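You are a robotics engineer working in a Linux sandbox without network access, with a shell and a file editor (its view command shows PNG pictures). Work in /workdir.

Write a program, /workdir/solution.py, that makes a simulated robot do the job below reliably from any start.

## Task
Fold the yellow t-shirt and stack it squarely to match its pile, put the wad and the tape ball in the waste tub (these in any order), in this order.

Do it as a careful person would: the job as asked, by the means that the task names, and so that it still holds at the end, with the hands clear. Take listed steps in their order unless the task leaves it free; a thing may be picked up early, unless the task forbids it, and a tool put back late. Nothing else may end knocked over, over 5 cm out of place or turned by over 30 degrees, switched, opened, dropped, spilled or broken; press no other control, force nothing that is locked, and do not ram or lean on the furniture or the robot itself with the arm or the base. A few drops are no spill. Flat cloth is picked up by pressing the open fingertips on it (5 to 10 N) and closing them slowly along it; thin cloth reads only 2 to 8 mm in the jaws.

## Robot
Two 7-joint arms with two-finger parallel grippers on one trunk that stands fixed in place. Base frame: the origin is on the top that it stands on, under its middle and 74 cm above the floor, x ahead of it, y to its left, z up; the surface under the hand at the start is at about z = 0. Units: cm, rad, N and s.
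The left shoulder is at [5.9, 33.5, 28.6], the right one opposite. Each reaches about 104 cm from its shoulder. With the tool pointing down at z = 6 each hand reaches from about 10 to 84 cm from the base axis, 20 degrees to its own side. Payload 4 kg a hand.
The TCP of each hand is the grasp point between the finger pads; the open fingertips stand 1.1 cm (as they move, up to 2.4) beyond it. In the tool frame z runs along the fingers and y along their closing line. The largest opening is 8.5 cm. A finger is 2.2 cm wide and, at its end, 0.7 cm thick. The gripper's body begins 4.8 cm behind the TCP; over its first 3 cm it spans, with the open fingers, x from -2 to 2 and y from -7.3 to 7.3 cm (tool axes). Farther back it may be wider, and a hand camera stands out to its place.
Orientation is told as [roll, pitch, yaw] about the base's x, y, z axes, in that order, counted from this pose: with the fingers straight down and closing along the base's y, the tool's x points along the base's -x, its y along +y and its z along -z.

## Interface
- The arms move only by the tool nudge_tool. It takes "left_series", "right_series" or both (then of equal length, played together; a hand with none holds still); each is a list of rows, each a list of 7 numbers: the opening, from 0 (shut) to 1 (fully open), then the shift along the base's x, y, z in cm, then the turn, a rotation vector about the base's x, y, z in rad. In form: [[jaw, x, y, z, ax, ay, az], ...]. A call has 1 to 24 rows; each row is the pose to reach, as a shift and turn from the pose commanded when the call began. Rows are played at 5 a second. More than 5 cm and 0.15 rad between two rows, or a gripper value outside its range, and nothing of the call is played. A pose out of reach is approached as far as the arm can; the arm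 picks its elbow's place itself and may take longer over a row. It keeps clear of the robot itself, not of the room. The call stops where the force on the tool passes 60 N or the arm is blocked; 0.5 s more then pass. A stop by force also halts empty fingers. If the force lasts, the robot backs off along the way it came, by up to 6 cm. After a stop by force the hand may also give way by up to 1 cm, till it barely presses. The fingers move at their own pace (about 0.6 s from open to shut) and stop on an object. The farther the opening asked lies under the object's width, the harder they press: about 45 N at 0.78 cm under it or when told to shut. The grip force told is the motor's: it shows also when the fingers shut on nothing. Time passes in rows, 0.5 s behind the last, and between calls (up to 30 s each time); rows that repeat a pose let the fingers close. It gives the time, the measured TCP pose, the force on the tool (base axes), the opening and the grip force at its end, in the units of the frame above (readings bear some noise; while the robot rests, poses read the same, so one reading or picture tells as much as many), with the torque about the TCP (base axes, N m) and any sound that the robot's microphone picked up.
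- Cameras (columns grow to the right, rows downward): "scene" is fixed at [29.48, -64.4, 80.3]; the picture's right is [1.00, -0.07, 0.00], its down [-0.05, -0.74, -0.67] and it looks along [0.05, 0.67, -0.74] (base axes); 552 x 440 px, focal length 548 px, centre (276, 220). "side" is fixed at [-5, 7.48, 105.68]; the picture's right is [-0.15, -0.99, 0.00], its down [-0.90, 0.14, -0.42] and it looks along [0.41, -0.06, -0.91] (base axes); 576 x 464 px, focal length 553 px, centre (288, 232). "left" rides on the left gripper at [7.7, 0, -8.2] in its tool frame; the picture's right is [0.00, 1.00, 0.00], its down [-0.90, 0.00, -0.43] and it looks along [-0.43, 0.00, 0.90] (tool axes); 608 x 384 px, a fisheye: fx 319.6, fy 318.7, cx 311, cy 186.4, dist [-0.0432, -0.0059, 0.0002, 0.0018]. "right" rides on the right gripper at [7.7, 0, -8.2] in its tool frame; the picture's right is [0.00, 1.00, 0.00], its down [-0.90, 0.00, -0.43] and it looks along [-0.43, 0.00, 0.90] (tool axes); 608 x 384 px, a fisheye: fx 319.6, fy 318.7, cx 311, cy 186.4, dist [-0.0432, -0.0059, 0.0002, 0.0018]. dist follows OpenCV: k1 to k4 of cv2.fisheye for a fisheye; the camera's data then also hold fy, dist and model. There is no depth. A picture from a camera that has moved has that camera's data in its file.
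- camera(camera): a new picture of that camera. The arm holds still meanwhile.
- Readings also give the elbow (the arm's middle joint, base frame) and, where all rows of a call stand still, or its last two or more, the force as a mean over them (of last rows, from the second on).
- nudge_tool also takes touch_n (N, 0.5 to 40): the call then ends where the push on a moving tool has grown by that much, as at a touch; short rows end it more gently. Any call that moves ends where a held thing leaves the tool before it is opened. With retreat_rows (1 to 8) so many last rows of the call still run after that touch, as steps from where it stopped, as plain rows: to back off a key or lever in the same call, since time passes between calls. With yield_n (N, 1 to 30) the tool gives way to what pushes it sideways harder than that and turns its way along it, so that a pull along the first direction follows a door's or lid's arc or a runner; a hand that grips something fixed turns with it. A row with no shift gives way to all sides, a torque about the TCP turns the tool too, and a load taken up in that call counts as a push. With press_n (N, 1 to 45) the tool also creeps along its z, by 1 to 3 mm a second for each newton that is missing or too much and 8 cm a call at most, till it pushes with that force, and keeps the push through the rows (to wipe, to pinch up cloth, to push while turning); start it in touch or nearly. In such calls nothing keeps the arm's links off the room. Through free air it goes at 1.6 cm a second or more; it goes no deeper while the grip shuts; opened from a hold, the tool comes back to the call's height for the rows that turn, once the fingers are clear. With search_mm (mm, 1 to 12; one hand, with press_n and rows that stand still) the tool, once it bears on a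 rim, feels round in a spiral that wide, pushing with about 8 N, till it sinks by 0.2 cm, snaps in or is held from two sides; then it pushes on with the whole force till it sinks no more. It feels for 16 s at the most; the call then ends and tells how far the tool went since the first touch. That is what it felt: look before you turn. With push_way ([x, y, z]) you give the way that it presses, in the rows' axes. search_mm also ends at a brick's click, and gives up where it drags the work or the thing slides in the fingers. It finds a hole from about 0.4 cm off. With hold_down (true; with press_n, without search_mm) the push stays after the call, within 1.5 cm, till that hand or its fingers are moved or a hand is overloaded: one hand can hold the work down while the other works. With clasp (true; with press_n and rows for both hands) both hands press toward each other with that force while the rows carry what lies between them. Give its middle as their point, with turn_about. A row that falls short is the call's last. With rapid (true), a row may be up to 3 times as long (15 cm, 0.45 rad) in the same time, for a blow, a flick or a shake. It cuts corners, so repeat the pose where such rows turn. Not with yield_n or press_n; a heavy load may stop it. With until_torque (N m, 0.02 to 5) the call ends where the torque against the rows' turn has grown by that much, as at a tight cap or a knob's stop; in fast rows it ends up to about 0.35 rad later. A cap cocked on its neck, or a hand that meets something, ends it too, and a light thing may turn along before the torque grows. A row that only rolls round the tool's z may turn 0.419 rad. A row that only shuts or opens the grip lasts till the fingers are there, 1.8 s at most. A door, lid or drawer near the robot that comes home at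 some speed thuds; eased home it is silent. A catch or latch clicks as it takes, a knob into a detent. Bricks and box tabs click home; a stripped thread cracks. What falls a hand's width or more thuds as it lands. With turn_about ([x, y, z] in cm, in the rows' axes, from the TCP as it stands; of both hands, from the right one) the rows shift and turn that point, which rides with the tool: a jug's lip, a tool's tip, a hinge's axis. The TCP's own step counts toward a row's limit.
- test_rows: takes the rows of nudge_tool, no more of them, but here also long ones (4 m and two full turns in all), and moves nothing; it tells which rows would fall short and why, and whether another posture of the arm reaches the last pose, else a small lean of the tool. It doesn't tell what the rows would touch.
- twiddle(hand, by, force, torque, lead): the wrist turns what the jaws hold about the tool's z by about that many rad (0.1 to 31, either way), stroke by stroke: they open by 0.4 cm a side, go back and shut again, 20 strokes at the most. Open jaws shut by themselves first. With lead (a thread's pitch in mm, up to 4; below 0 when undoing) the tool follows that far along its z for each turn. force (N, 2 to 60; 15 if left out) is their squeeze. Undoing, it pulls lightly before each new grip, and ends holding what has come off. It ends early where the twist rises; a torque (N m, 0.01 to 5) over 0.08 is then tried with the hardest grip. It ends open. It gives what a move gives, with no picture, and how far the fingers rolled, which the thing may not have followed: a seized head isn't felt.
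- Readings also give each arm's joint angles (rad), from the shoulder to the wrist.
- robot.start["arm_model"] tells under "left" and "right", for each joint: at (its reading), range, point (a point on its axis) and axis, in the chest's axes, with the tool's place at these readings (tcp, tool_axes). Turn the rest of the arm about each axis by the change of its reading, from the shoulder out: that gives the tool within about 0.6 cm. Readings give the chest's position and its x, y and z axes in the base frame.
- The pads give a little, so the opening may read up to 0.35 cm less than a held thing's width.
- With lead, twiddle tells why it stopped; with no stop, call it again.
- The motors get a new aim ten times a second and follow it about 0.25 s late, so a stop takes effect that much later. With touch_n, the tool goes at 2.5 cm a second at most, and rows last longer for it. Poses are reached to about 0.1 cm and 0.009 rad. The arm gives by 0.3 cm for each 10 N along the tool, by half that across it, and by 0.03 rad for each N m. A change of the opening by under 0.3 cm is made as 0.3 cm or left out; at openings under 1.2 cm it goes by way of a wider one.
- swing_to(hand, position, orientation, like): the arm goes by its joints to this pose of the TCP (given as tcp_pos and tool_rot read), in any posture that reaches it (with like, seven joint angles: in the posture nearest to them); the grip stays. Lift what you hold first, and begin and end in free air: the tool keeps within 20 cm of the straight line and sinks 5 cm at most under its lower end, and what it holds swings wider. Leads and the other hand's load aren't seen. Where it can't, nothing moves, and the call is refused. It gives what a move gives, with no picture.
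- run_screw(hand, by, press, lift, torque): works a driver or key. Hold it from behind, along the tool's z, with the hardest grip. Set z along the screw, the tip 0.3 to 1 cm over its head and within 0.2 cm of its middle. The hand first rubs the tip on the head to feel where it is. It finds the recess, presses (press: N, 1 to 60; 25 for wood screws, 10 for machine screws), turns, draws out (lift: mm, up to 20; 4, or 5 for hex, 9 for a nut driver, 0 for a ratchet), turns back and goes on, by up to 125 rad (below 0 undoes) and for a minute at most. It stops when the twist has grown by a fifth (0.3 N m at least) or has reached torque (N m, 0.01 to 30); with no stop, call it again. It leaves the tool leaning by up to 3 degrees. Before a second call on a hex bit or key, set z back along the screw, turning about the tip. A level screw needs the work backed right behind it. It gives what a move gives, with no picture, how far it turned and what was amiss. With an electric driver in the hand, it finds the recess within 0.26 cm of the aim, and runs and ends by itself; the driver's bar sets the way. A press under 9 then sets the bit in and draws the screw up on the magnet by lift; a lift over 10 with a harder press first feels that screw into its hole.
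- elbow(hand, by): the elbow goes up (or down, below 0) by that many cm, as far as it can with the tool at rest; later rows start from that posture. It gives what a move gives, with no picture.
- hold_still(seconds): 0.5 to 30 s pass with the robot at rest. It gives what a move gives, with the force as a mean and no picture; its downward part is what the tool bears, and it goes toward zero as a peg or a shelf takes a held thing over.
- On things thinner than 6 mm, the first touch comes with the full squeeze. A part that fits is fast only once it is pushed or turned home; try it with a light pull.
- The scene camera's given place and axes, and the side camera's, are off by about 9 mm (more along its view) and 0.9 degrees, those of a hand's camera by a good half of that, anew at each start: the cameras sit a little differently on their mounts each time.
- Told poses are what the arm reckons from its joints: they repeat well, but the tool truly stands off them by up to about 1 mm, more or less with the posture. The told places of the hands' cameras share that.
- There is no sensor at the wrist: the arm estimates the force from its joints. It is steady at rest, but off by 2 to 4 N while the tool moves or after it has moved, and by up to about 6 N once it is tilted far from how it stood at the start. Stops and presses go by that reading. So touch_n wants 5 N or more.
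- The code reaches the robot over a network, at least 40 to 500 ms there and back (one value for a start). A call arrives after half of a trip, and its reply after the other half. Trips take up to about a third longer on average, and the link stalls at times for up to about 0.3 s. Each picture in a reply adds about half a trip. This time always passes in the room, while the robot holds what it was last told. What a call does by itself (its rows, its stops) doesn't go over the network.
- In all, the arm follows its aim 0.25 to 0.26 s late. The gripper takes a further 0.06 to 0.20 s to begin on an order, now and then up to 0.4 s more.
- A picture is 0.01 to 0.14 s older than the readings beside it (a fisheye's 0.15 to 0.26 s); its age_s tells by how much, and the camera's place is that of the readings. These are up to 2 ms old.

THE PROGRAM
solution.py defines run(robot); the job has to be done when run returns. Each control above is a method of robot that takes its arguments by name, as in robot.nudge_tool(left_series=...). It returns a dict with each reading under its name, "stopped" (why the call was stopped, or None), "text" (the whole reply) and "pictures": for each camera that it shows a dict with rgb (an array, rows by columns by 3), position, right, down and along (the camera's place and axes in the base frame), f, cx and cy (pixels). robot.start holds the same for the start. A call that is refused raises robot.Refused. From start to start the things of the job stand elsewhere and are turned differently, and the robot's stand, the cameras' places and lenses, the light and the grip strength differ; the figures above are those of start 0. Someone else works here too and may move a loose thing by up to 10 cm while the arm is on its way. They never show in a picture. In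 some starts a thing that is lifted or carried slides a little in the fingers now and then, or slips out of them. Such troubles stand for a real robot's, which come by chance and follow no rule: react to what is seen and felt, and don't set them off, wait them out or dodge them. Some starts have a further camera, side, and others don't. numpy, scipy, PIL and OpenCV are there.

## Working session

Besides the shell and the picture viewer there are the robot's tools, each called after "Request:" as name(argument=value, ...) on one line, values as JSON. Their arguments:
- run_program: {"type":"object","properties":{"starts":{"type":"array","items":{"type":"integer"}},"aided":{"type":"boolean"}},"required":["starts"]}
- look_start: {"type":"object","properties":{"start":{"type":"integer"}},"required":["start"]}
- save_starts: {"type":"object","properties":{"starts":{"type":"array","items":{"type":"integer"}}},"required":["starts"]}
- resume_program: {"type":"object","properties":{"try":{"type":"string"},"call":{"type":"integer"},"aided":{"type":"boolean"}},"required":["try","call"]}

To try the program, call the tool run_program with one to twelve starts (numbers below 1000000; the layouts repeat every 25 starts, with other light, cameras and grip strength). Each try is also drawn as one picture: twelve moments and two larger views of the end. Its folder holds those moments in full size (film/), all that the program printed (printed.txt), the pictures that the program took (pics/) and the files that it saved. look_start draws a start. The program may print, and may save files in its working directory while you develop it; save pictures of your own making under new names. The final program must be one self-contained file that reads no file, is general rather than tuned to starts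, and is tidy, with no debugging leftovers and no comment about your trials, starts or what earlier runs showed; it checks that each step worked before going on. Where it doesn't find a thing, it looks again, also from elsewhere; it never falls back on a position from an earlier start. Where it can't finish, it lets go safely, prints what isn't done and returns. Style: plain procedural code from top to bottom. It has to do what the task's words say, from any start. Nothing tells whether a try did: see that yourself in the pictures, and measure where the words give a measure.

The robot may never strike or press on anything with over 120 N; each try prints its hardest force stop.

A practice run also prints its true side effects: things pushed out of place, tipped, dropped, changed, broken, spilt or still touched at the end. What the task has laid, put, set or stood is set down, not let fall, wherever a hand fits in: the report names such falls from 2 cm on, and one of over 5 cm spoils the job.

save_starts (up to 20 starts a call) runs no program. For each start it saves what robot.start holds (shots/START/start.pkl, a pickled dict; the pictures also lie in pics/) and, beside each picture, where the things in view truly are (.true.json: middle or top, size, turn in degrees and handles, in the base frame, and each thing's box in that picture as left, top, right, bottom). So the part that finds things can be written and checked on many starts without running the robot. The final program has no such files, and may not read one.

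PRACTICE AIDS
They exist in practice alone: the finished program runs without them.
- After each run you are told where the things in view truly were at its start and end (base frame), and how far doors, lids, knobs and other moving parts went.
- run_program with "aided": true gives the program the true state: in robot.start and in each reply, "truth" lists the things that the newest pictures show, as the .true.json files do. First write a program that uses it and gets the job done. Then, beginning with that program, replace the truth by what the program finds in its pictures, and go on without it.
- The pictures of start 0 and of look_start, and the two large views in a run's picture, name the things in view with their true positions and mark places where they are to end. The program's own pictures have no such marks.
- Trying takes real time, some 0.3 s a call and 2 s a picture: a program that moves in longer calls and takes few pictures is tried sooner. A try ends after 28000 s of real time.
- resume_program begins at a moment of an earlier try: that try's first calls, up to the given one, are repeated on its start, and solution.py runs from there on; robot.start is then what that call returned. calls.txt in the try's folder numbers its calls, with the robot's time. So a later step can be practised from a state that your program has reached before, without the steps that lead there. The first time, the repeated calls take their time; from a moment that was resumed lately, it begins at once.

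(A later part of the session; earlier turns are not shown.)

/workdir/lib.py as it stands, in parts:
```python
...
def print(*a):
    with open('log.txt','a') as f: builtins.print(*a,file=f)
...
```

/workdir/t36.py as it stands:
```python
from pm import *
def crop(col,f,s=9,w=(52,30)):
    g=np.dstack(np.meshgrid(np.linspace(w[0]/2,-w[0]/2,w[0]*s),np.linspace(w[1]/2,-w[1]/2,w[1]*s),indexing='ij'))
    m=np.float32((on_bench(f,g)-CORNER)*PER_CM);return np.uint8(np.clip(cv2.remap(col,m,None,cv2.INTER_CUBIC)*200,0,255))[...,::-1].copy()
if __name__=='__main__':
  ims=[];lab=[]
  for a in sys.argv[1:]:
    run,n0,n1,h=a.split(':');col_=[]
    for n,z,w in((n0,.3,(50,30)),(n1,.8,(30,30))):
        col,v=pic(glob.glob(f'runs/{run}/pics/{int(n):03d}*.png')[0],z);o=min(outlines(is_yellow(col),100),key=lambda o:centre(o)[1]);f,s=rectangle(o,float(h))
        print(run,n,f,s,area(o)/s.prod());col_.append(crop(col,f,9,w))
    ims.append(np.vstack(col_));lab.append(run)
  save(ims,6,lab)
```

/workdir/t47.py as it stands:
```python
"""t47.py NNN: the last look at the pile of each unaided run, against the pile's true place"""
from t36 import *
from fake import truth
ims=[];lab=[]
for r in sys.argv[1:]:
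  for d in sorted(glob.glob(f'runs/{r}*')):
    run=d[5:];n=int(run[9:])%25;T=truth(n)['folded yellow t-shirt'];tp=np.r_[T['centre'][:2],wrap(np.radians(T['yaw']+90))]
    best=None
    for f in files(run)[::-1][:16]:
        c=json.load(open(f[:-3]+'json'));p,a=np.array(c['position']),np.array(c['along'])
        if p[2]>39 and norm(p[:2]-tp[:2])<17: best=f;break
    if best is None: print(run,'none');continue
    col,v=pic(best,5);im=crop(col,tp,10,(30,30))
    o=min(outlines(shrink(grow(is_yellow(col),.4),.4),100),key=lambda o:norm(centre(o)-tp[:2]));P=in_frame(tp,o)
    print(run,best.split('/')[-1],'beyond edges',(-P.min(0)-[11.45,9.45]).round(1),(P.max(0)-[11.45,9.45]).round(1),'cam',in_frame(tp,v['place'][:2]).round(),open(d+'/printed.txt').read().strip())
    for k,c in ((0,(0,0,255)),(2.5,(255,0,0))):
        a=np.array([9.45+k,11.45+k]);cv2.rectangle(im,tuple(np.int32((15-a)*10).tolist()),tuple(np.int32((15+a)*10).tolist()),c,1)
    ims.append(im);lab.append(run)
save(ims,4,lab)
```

```bash
cd /workdir && python t47.py 056 && cat runs/056*/printed.txt | head
```

```text
056_start602 150_right.png beyond edges [-0.1  0.7] [0.9 0.1] cam [-10.  -8.] 
056_start607 151_left.png beyond edges [-0.3 -0.3] [0.6 0.9] cam [-11.  -3.] 
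056_start608 155_left.png beyond edges [-0.2  0.7] [ 0.1 -0.3] cam [0. 1.] 
056_start610 144_left.png beyond edges [-0.7  0.2] [ 0.8 -0.3] cam [ 3. 10.] 
056_start612 175_right.png beyond edges [-0.7  0.5] [ 0.6 -1. ] cam [-0. -0.] 
056_start613 168_left.png beyond edges [0.1 0.4] [1.6 0.6] cam [-0.  0.] 
056_start616 138_left.png beyond edges [-0.6 -0.5] [0.2 1.2] cam [ -2. -10.] 
056_start618 177_left.png beyond edges [-0.8  0.3] [ 0.3 -1. ] cam [ -2. -10.] 
056_start619 141_left.png beyond edges [-0.1 -1.6] [-0.6  1.2] cam [ 2. 11.] 
056_start620 139_left.png beyond edges [-0.6 -0.4] [ 0.9 -0.2] cam [-0.  0.] 
056_start622 141_left.png beyond edges [0.3 0.2] [0.1 0.3] cam [-0.  0.] 
056_start624 138_left.png beyond edges [ 0.  -0.7] [-0.  -0.6] cam [-0.  0.] 
```

View /workdir/v/a.png

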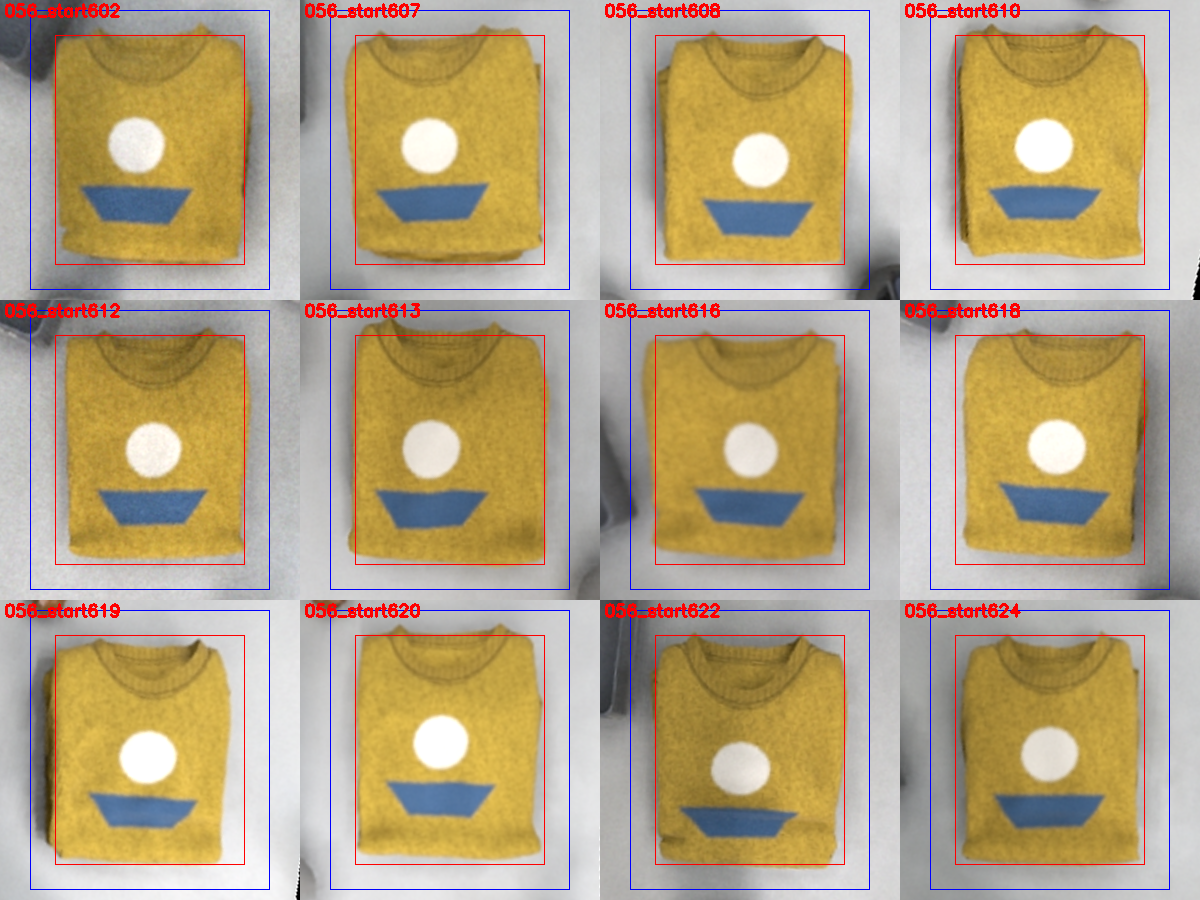

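```bash
cd /workdir && ls runs/056_start612 && head -30 runs/056_start612/calls.txt | cut -c1-220 && cat pm.py && cat sm.sh lg.sh
```

```text
calls.txt
film
film.png
pics
printed.txt
solution.py
1 5.1 s swing_to
2 8.2 s swing_to
3 8.3 s camera
4 8.7 s camera
5 15.3 s swing_to
6 20.9 s swing_to
7 21.0 s camera
8 21.4 s camera
9 47.4 s swing_to
10 49.4 s swing_to
11 49.6 s camera
12 58.7 s swing_to
13 63.8 s swing_to
14 63.9 s camera
15 99.2 s swing_to
16 105.2 s swing_to
17 106.7 s nudge_tool
18 112.7 s nudge_tool
19 118.4 s nudge_tool
20 121.3 s nudge_tool
21 145.0 s nudge_tool
22 151.9 s nudge_tool
23 153.2 s nudge_tool
24 155.2 s nudge_tool
25 156.4 s nudge_tool
26 158.2 s nudge_tool
27 161.3 s swing_to
28 168.1 s swing_to
29 174.1 s swing_to
30 175.6 s nudge_tool
"""pm.py run [first] [count]: flattened hand pictures of a run without the dev wrapper"""
from dv import *
import json
def pic(f,z=.3):
    c=json.load(open(f[:-3]+'json'));rgb=np.float32(cv2.imread(f)[...,::-1])
    pale=rgb[rgb.min(2)>.7*rgb.max(2)];w=np.median(pale[pale.sum(1)>=np.median(pale.sum(1))],0)
    state['mount']={'x':np.zeros(6)}
    v={'hand':'x','place':np.array(c['position']),'axes':np.array([c['right'],c['down'],c['along']]),'lens':c,'colour':rgb/w,'clear':np.ones(rgb.shape[:2],np.uint8)}
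    col,seen=flatten(v,z);col[~seen]=0;return col,v
def files(run): return [f for f in sorted(glob.glob(f'runs/{run}/pics/*.png')) if ('left' in f or 'right' in f)]
if __name__=='__main__':
    a=int(sys.argv[2]) if len(sys.argv)>2 else 6;n=int(sys.argv[3]) if len(sys.argv)>3 else 15
    ims=[];lab=[]
    for run in sys.argv[1].split(','):
      for f in files(run)[a:a+n]:
        col,v=pic(f);o=outlines(is_yellow(col),100);c=min((centre(x) for x in o),key=lambda c:norm(c-v['place'][:2])) if o else v['place'][:2]
        im=cv2.getRectSubPix(np.uint8(np.clip(col*190,0,255)),(400,400),tuple(map(float,((c-CORNER)*PER_CM).round())))
        ims.append(show(im,s=.6));lab.append(run[9:]+' '+f.split('/')[-1][:5])
    save(ims,int(sys.argv[4]) if len(sys.argv)>4 else 6,lab)
for d in runs/$1_start${2:-*}; do echo "== $d"; grep -v '^    #\|^>\|^unfold.*#.\ \|^find_hem\|^shake_out\|^lay_by\|^take_stock\|^see_tub\|^see_litter\|^put_in_tub\|^see_pile\|STOP\|changed by as much\|^carry.*True\|^pick_up.*True\|^lies_in_tub.*True\|^  File\|^    \|^Traceb\|^  cloth\|can: row 1$' $d/log.txt | sed 's/^\([a-z_]*\)(.* -> /\1 /; s/ wall=[0-9]*//; s/out of reach, approached as far as the arm can/OOR/; s/  */ /g' | cut -c1-120 | tr '\n' ';'; echo; done
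for d in "$@"; do grep -v '^   elbow\|^rel\|^look' $d/log.txt | sed 's/ j7=[-0-9.]*//g; s/ wall=[0-9]*//; s/, /,/g' | cut -c1-200; done
```

```bash
cd /workdir && awk '{ if (length($0)>117) print FILENAME": "FNR": "length($0) }' solution.py; grep -nE "open\(|truth|pickle|print\(|imwrite|TODO|start [0-9]|runs/" solution.py; python -m pyflakes solution.py 2>&1 | head; cmp solution.py bak/r055/solution.py && echo same
```

```text
1374:        print(f"Stopped: {trouble}.")
1377:        print(f"Not done: {'; '.join(to_do.values())}.")
python3.13: No module named pyflakes
same
```

```bash
cd /workdir && python - <<'E'
import glob,itertools
for d in sorted(glob.glob('runs/05[56]_*')):
    k=[l.split()[3] for l in open(d+'/calls.txt') if len(l.split())>3]
    extra=[l.strip() for l in open(d+'/calls.txt') if len(l.split())>4]
    s=''.join({'swing_to':'','camera':'|','nudge_tool':'n','elbow':'','hold_still':'H'}[x] for x in k)
    out=' '.join((str(p.count('n'))+('H' if 'H' in p else '')) for p in s.split('|'))
    print(d[5:],out,extra[:3])
E
python pm.py 055_start609,056_start612,056_start613,056_start618 7 9 9
```

```text
055_start600 0 0 0 0 0 0 11 10 0 8 0 8 7 1 0 10H 0 0 4 4 0 0 4 4 1 []
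055_start601 0 0 0 0 0 0 11 10 1 8 8 7 1 0 10H 0 0 4 4 0 0 4 4 1 []
055_start603 0 0 0 0 0 0 11 10 0 8 8 7 1 0 10H 0 0 4 4 0 0 4 4 1 []
055_start604 0 0 0 0 0 0 11 10 1 8 8 7 1 0 10H 0 0 4 4 0 0 4 4 1 []
055_start605 0 0 0 0 0 0 11 10 0 8 8 7 1 0 10H 1 0 4 4 0 0 4 4 1 []
055_start606 0 0 0 0 0 0 11 10 1 8 8 7 1 0 10H 0 0 4 4 0 0 4 4 1 []
055_start609 0 0 0 0 0 0 11 10 8 8 7 1 0 10H 0 0 5 0 6 4 0 0 4 4 1 []
055_start611 0 0 0 0 0 0 11 10 0 0 8 8 7 1 0 10H 0 0 0 4 4 0 0 4 4 1 []
055_start614 0 0 0 0 0 0 11 10 0 8 8 7 1 0 10H 0 0 4 4 0 0 4 4 1 []
055_start615 0 0 0 0 0 0 11 10 0 8 8 7 1 0 10H 1 0 4 4 0 0 4 4 1 []
055_start617 0 0 0 0 0 0 11 10 1 8 8 7 1 0 10H 0 0 4 4 0 0 4 4 1 []
055_start621 0 0 0 0 0 0 11 10 0 8 8 7 1 0 10H 0 0 4 4 0 0 4 4 1 []
056_start602 0 0 0 0 0 0 11 10 1 0 0 8 8 7 0 1 10H 1 0 4 4 0 0 4 4 1 []
056_start607 0 0 0 0 0 0 11 10 0 0 0 8 8 7 1 0 10H 0 0 4 4 0 0 4 4 1 []
056_start608 0 0 0 0 0 0 11 10 1 0 8 0 8 7 1 0 11H 0 0 4 4 0 0 4 4 1 []
056_start610 0 0 0 0 0 0 11 10 0 0 0 8 8 7 1 0 10H 0 0 4 4 0 0 4 4 1 []
056_start612 0 0 0 0 0 0 11 1 12 0 1 8 12 7 1 0 11H 0 1 4 4 0 0 4 4 1 []
056_start613 0 0 0 0 0 0 11 1 11 1 0 0 8 12 7 1 0 10H 1 0 4 4 0 0 4 4 1 []
056_start616 0 0 0 0 0 0 11 10 8 8 7 1 0 10H 0 0 4 4 0 0 4 4 1 []
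056_start618 0 0 0 0 0 0 12 1 10 1 0 0 8 12 7 1 0 12H 1 0 4 4 0 0 4 4 1 []
056_start619 0 0 0 0 0 0 11 10 0 8 8 7 1 0 10H 0 0 4 4 0 0 4 4 1 []
056_start620 0 0 0 0 0 0 11 10 0 8 8 7 1 0 10H 0 0 4 4 0 0 4 4 1 []
056_start622 0 0 0 0 0 0 11 10 0 0 8 8 7 0 1 10H 0 0 4 4 0 0 4 4 1 []
056_start624 0 0 0 0 0 0 11 10 0 8 8 7 1 0 10H 0 0 4 4 0 0 4 4 1 []
```

View /workdir/v/a.png

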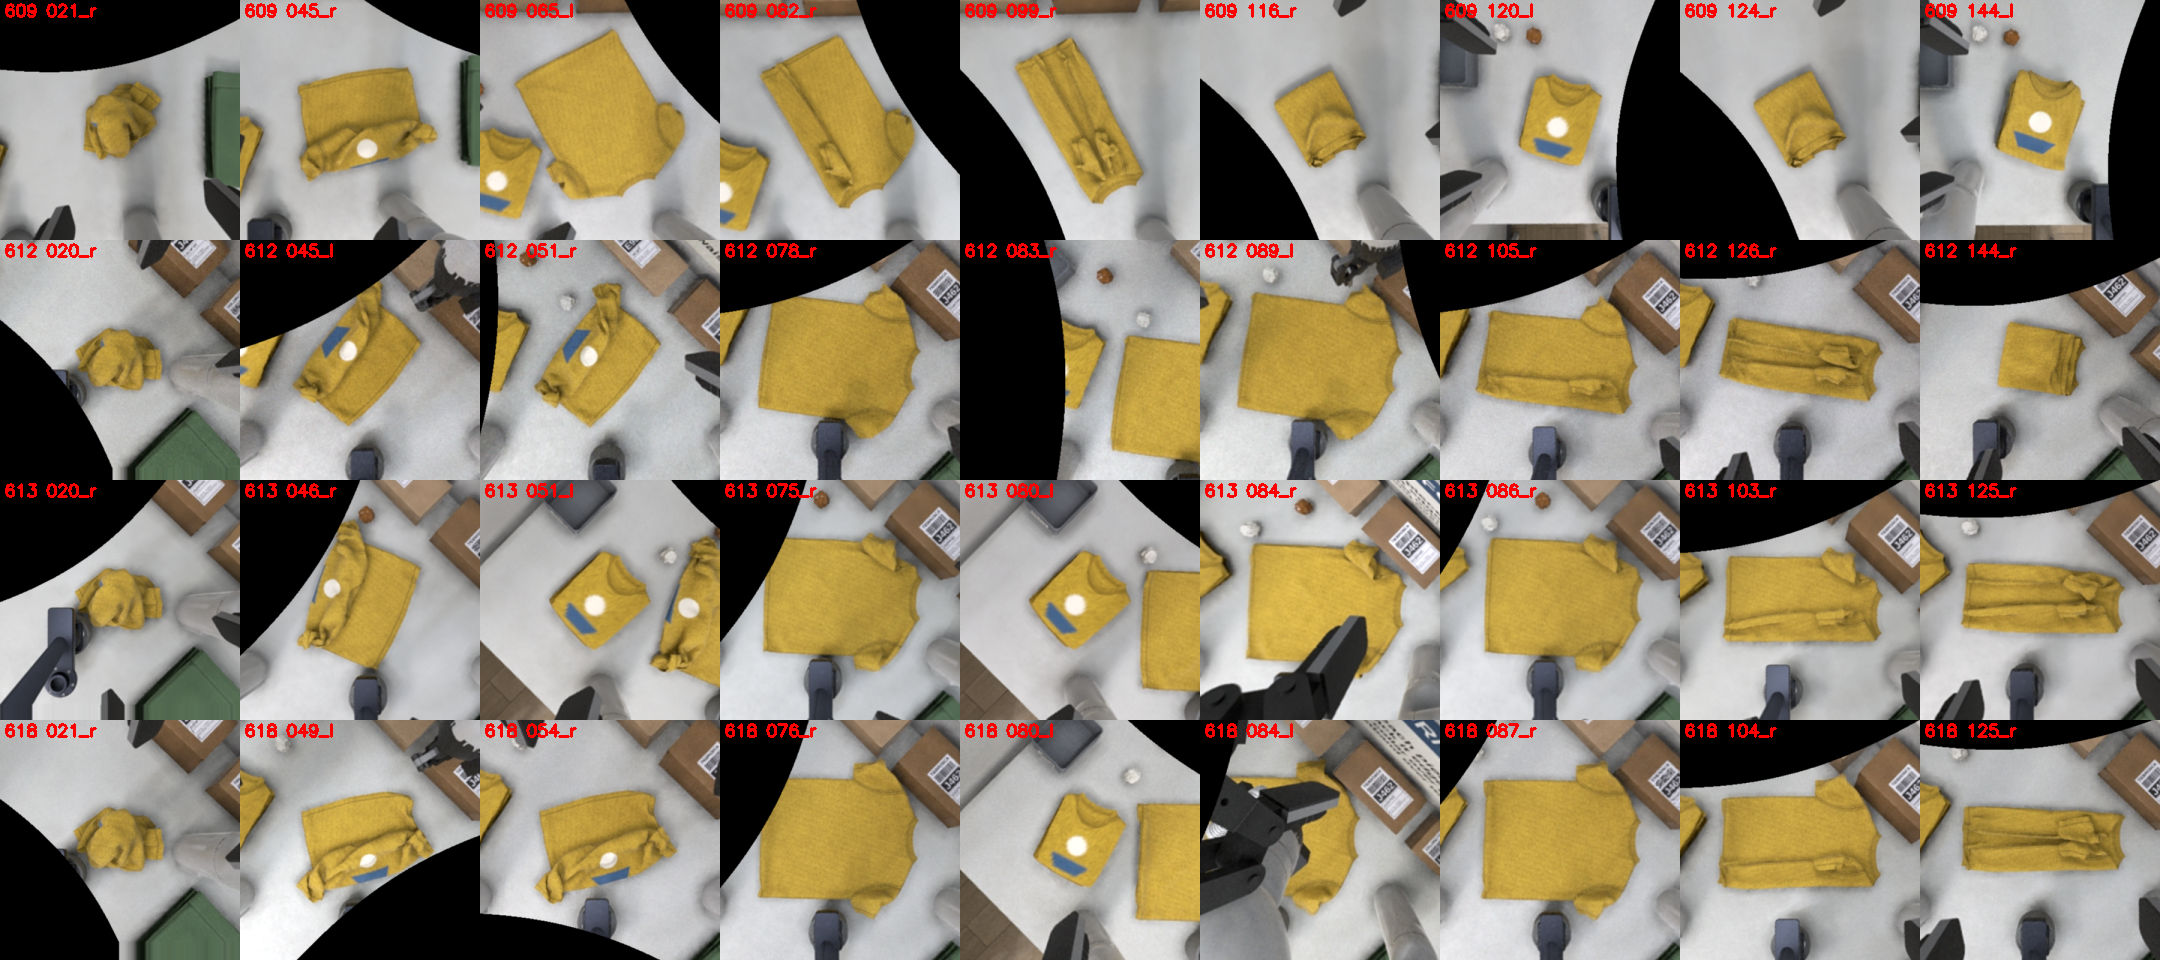

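```bash
cd /workdir && sed -n 66,161p runs/055_start609/calls.txt | tr '\n' ';'; echo; ls runs/055_start609/pics/*.png | xargs -n1 basename | tr '\n' ' '; python - <<'E'
import cv2,glob,numpy as np
fs=sorted(f for f in glob.glob('runs/055_start609/pics/*.png'))
sel=[f for f in fs if int(f.split('/')[-1][:3])>=99][:15]
ims=[]
for f in sel:
    im=cv2.resize(cv2.imread(f),(608,384));cv2.putText(im,f.split('/')[-1],(5,20),0,.6,(0,0,255),2);ims.append(im)
while len(ims)%3: ims.append(ims[0]*0)
cv2.imwrite('v/s609.png',np.vstack([np.hstack(ims[i:i+3]) for i in range(0,len(ims),3)]))
E
```

```text
66 297.0 s nudge_tool;67 300.8 s nudge_tool;68 303.1 s nudge_tool;69 304.5 s nudge_tool;70 306.5 s nudge_tool;71 313.8 s swing_to;72 320.5 s swing_to;73 322.4 s nudge_tool;74 322.9 s camera;75 332.6 s swing_to;76 343.0 s swing_to;77 344.8 s nudge_tool;78 351.3 s nudge_tool;79 354.9 s nudge_tool;80 360.7 s nudge_tool;81 363.3 s nudge_tool;82 364.9 s nudge_tool;83 369.9 s swing_to;84 379.1 s swing_to;85 386.2 s swing_to;86 388.0 s nudge_tool;87 388.5 s camera;88 395.0 s swing_to;89 402.1 s swing_to;90 403.8 s nudge_tool;91 404.3 s camera;92 412.8 s swing_to;93 417.8 s swing_to;94 418.3 s camera;95 427.7 s swing_to;96 438.7 s swing_to;97 440.2 s nudge_tool;98 444.2 s nudge_tool;99 451.0 s nudge_tool;100 457.1 s nudge_tool;101 459.0 s nudge_tool;102 463.0 s hold_still;103 469.2 s nudge_tool;104 471.5 s nudge_tool;105 474.6 s nudge_tool;106 476.1 s nudge_tool;107 484.6 s swing_to;108 494.0 s swing_to;109 501.1 s swing_to;110 502.7 s nudge_tool;111 503.1 s camera;112 512.6 s swing_to;113 513.2 s camera;114 519.7 s swing_to;115 520.2 s camera;116 522.3 s nudge_tool;117 524.5 s nudge_tool;118 525.7 s elbow;119 528.9 s nudge_tool;120 531.2 s nudge_tool;121 538.4 s swing_to;122 539.8 s nudge_tool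;123 540.3 s camera;124 546.5 s swing_to;125 547.0 s camera;126 549.1 s nudge_tool;127 551.3 s nudge_tool;128 552.6 s elbow;129 554.8 s nudge_tool;130 557.0 s elbow;131 558.7 s nudge_tool;132 560.6 s elbow;133 561.9 s nudge_tool;134 564.3 s nudge_tool;135 576.9 s swing_to;136 577.3 s camera;137 590.6 s swing_to;138 592.0 s nudge_tool;139 595.7 s nudge_tool;140 599.0 s nudge_tool;141 612.1 s swing_to;142 613.6 s nudge_tool;143 614.1 s camera;144 624.0 s swing_to;145 624.5 s camera;146 630.7 s swing_to;147 631.2 s camera;148 633.2 s nudge_tool;149 636.6 s nudge_tool;150 638.7 s nudge_tool;151 641.1 s nudge_tool;152 645.6 s swing_to;153 646.1 s camera;154 660.8 s swing_to;155 662.1 s nudge_tool;156 665.6 s nudge_tool;157 668.8 s nudge_tool;158 682.1 s swing_to;159 683.7 s nudge_tool;160 684.2 s camera;161 687.5 s nudge_tool;
000_left.png 000_right.png 000_scene.png 000_side.png 005_left.png 006_right.png 012_left.png 013_right.png 017_left.png 021_right.png 045_right.png 065_left.png 082_right.png 099_right.png 116_right.png 120_left.png 124_right.png 144_left.png 146_left.png 148_left.png 157_left.png 159_left.png 171_left.png 179_left.png 182_left.png 184_left.png 190_left.png 198_left.png 
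```

View /workdir/v/s609.png

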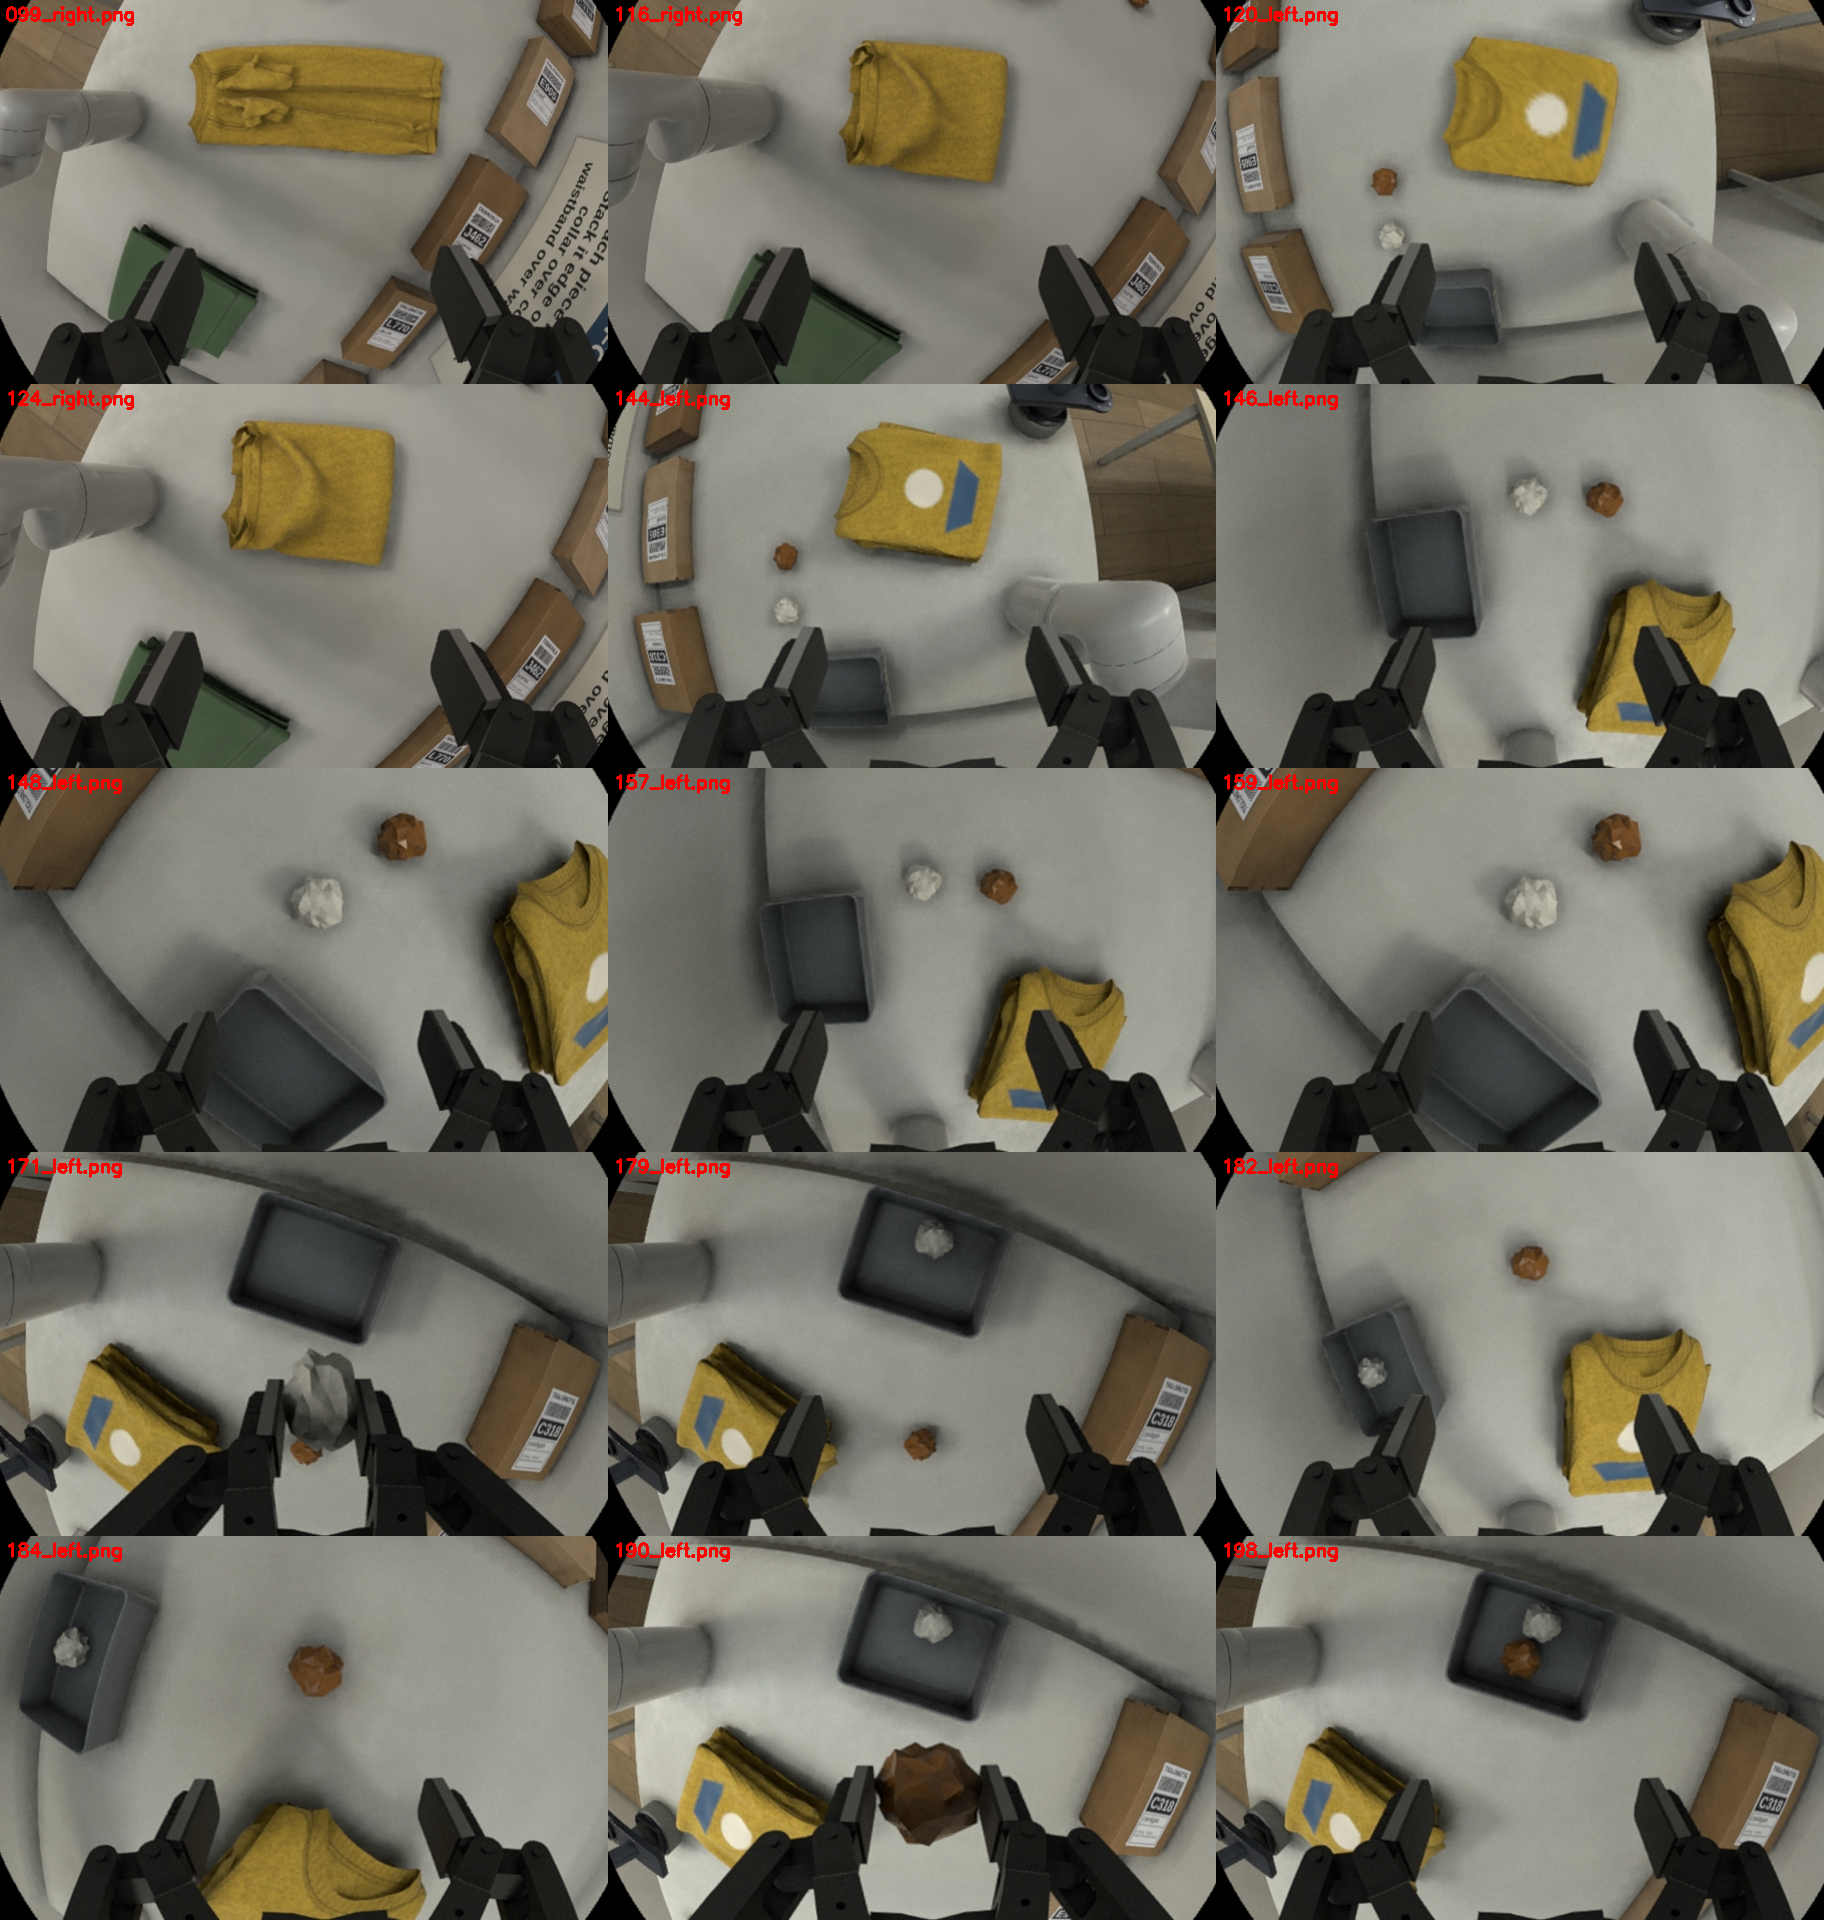

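```bash
cd /workdir && ls runs/056_start612/film | tr '\n' ' '; python - <<'E'
import cv2,glob,numpy as np
ims=[]
def add(f,t):
    im=cv2.resize(cv2.imread(f),(460,366));cv2.putText(im,t,(5,20),0,.6,(0,0,255),2);ims.append(im)
for d in sorted(glob.glob('runs/056_*')):
    fs=sorted(glob.glob(d+'/film/*.png')+glob.glob(d+'/film/*.jpg'));add(fs[-1],d[-3:]+' '+fs[-1].split('/')[-1])
for f in [f for f in sorted(glob.glob('runs/055_start611/pics/*.png')) if int(f.split('/')[-1][:3])>=140][:4]: add(f,'611 '+f.split('/')[-1])
while len(ims)%4: ims.append(ims[0]*0)
cv2.imwrite('v/ends056.png',np.vstack([np.hstack(ims[i:i+4]) for i in range(0,len(ims),4)]))
E
```

```text
00_0s.png 01_21s.png 02_99s.png 03_121s.png 04_161s.png 05_247s.png 06_304s.png 07_387s.png 08_461s.png 09_547s.png 10_681s.png 11_776s.png 
```

View /workdir/v/ends056.png

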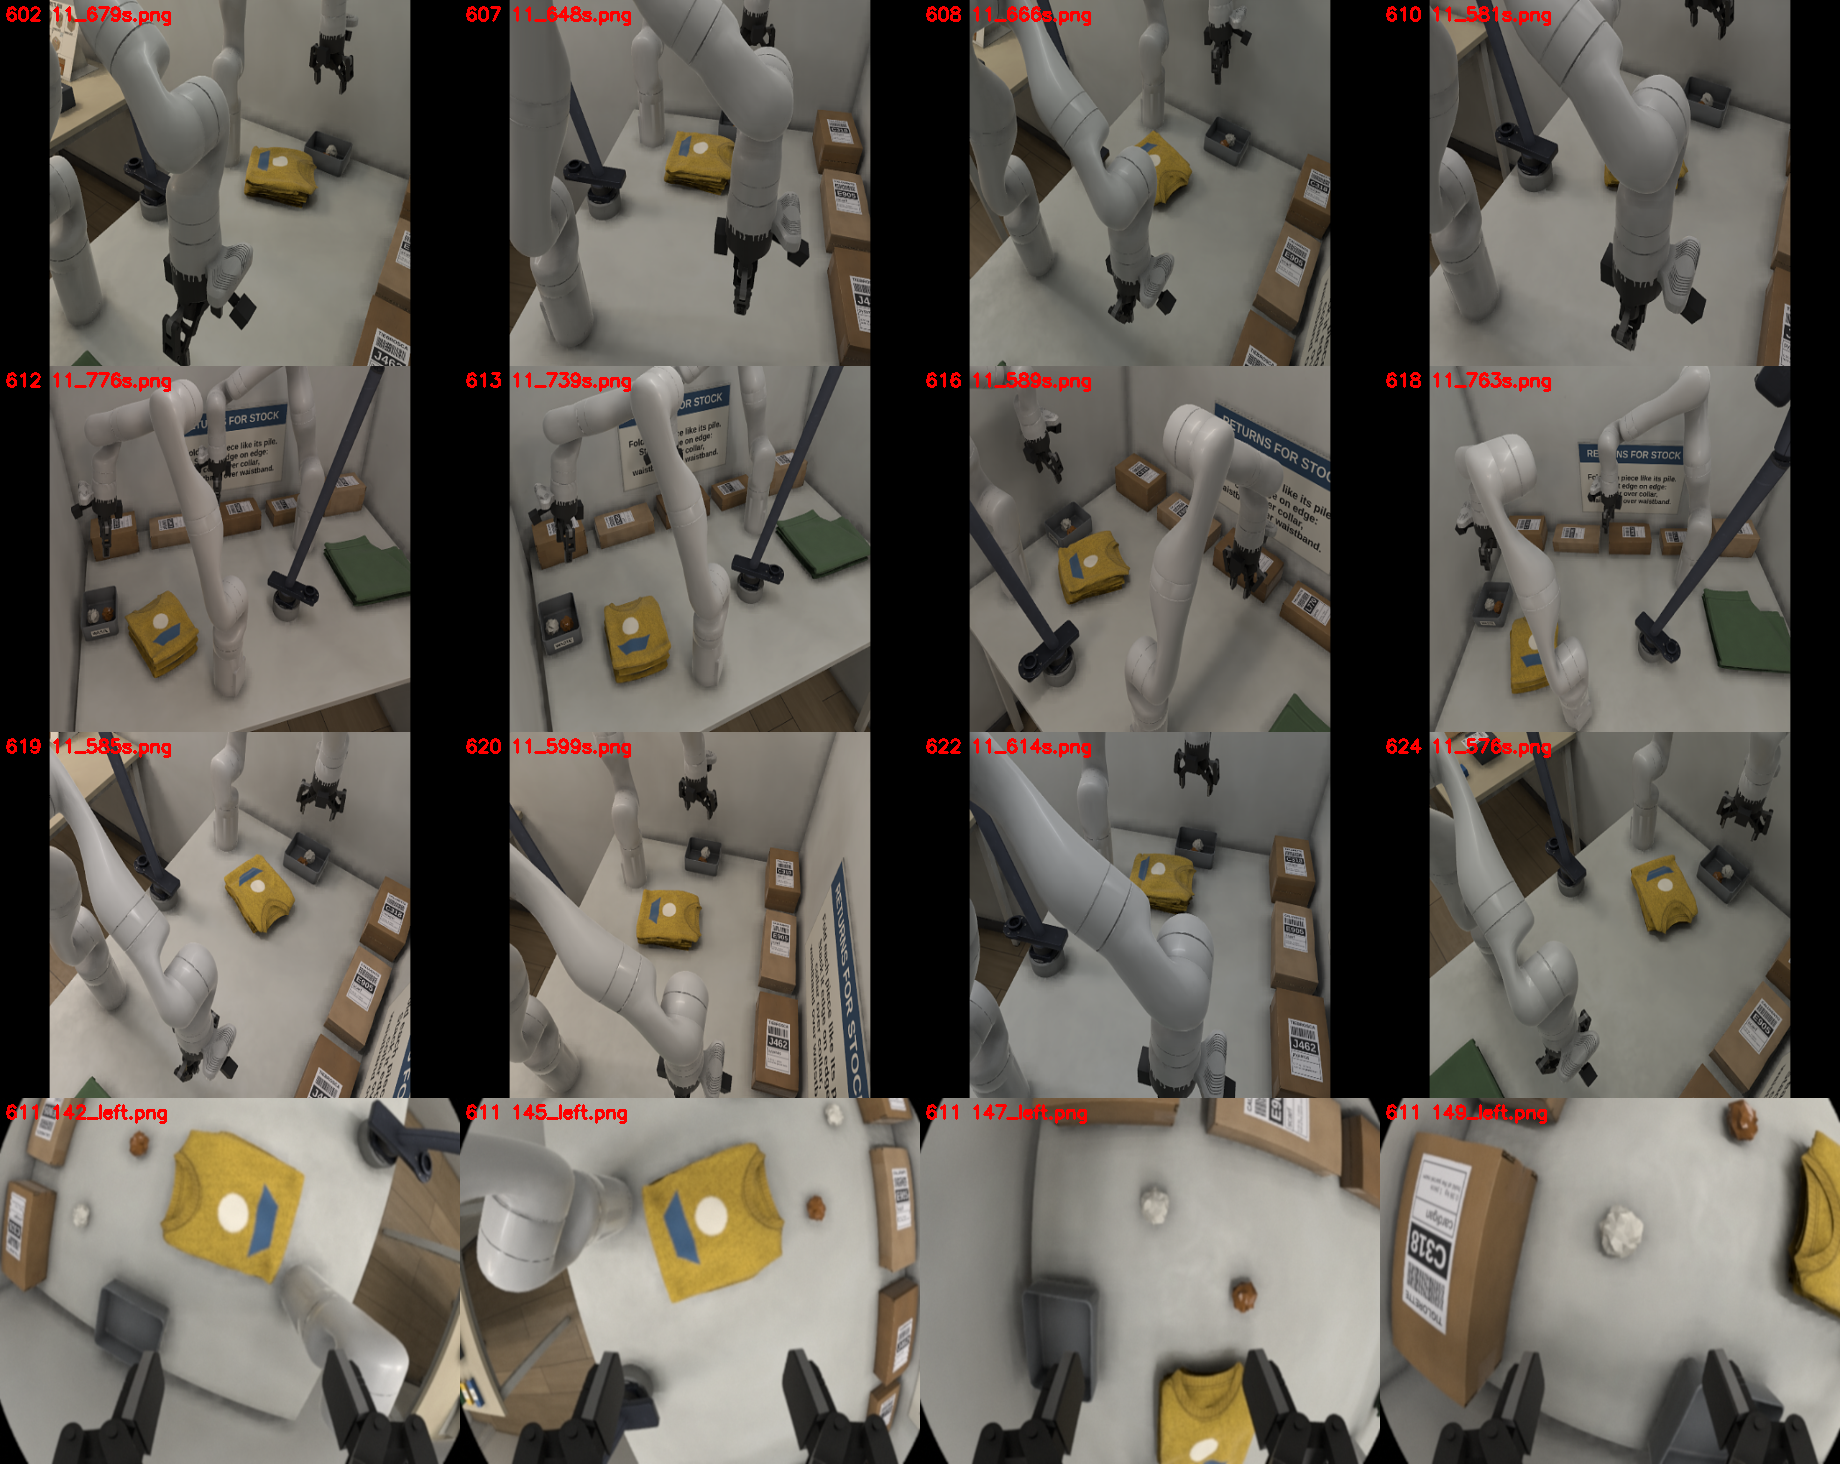

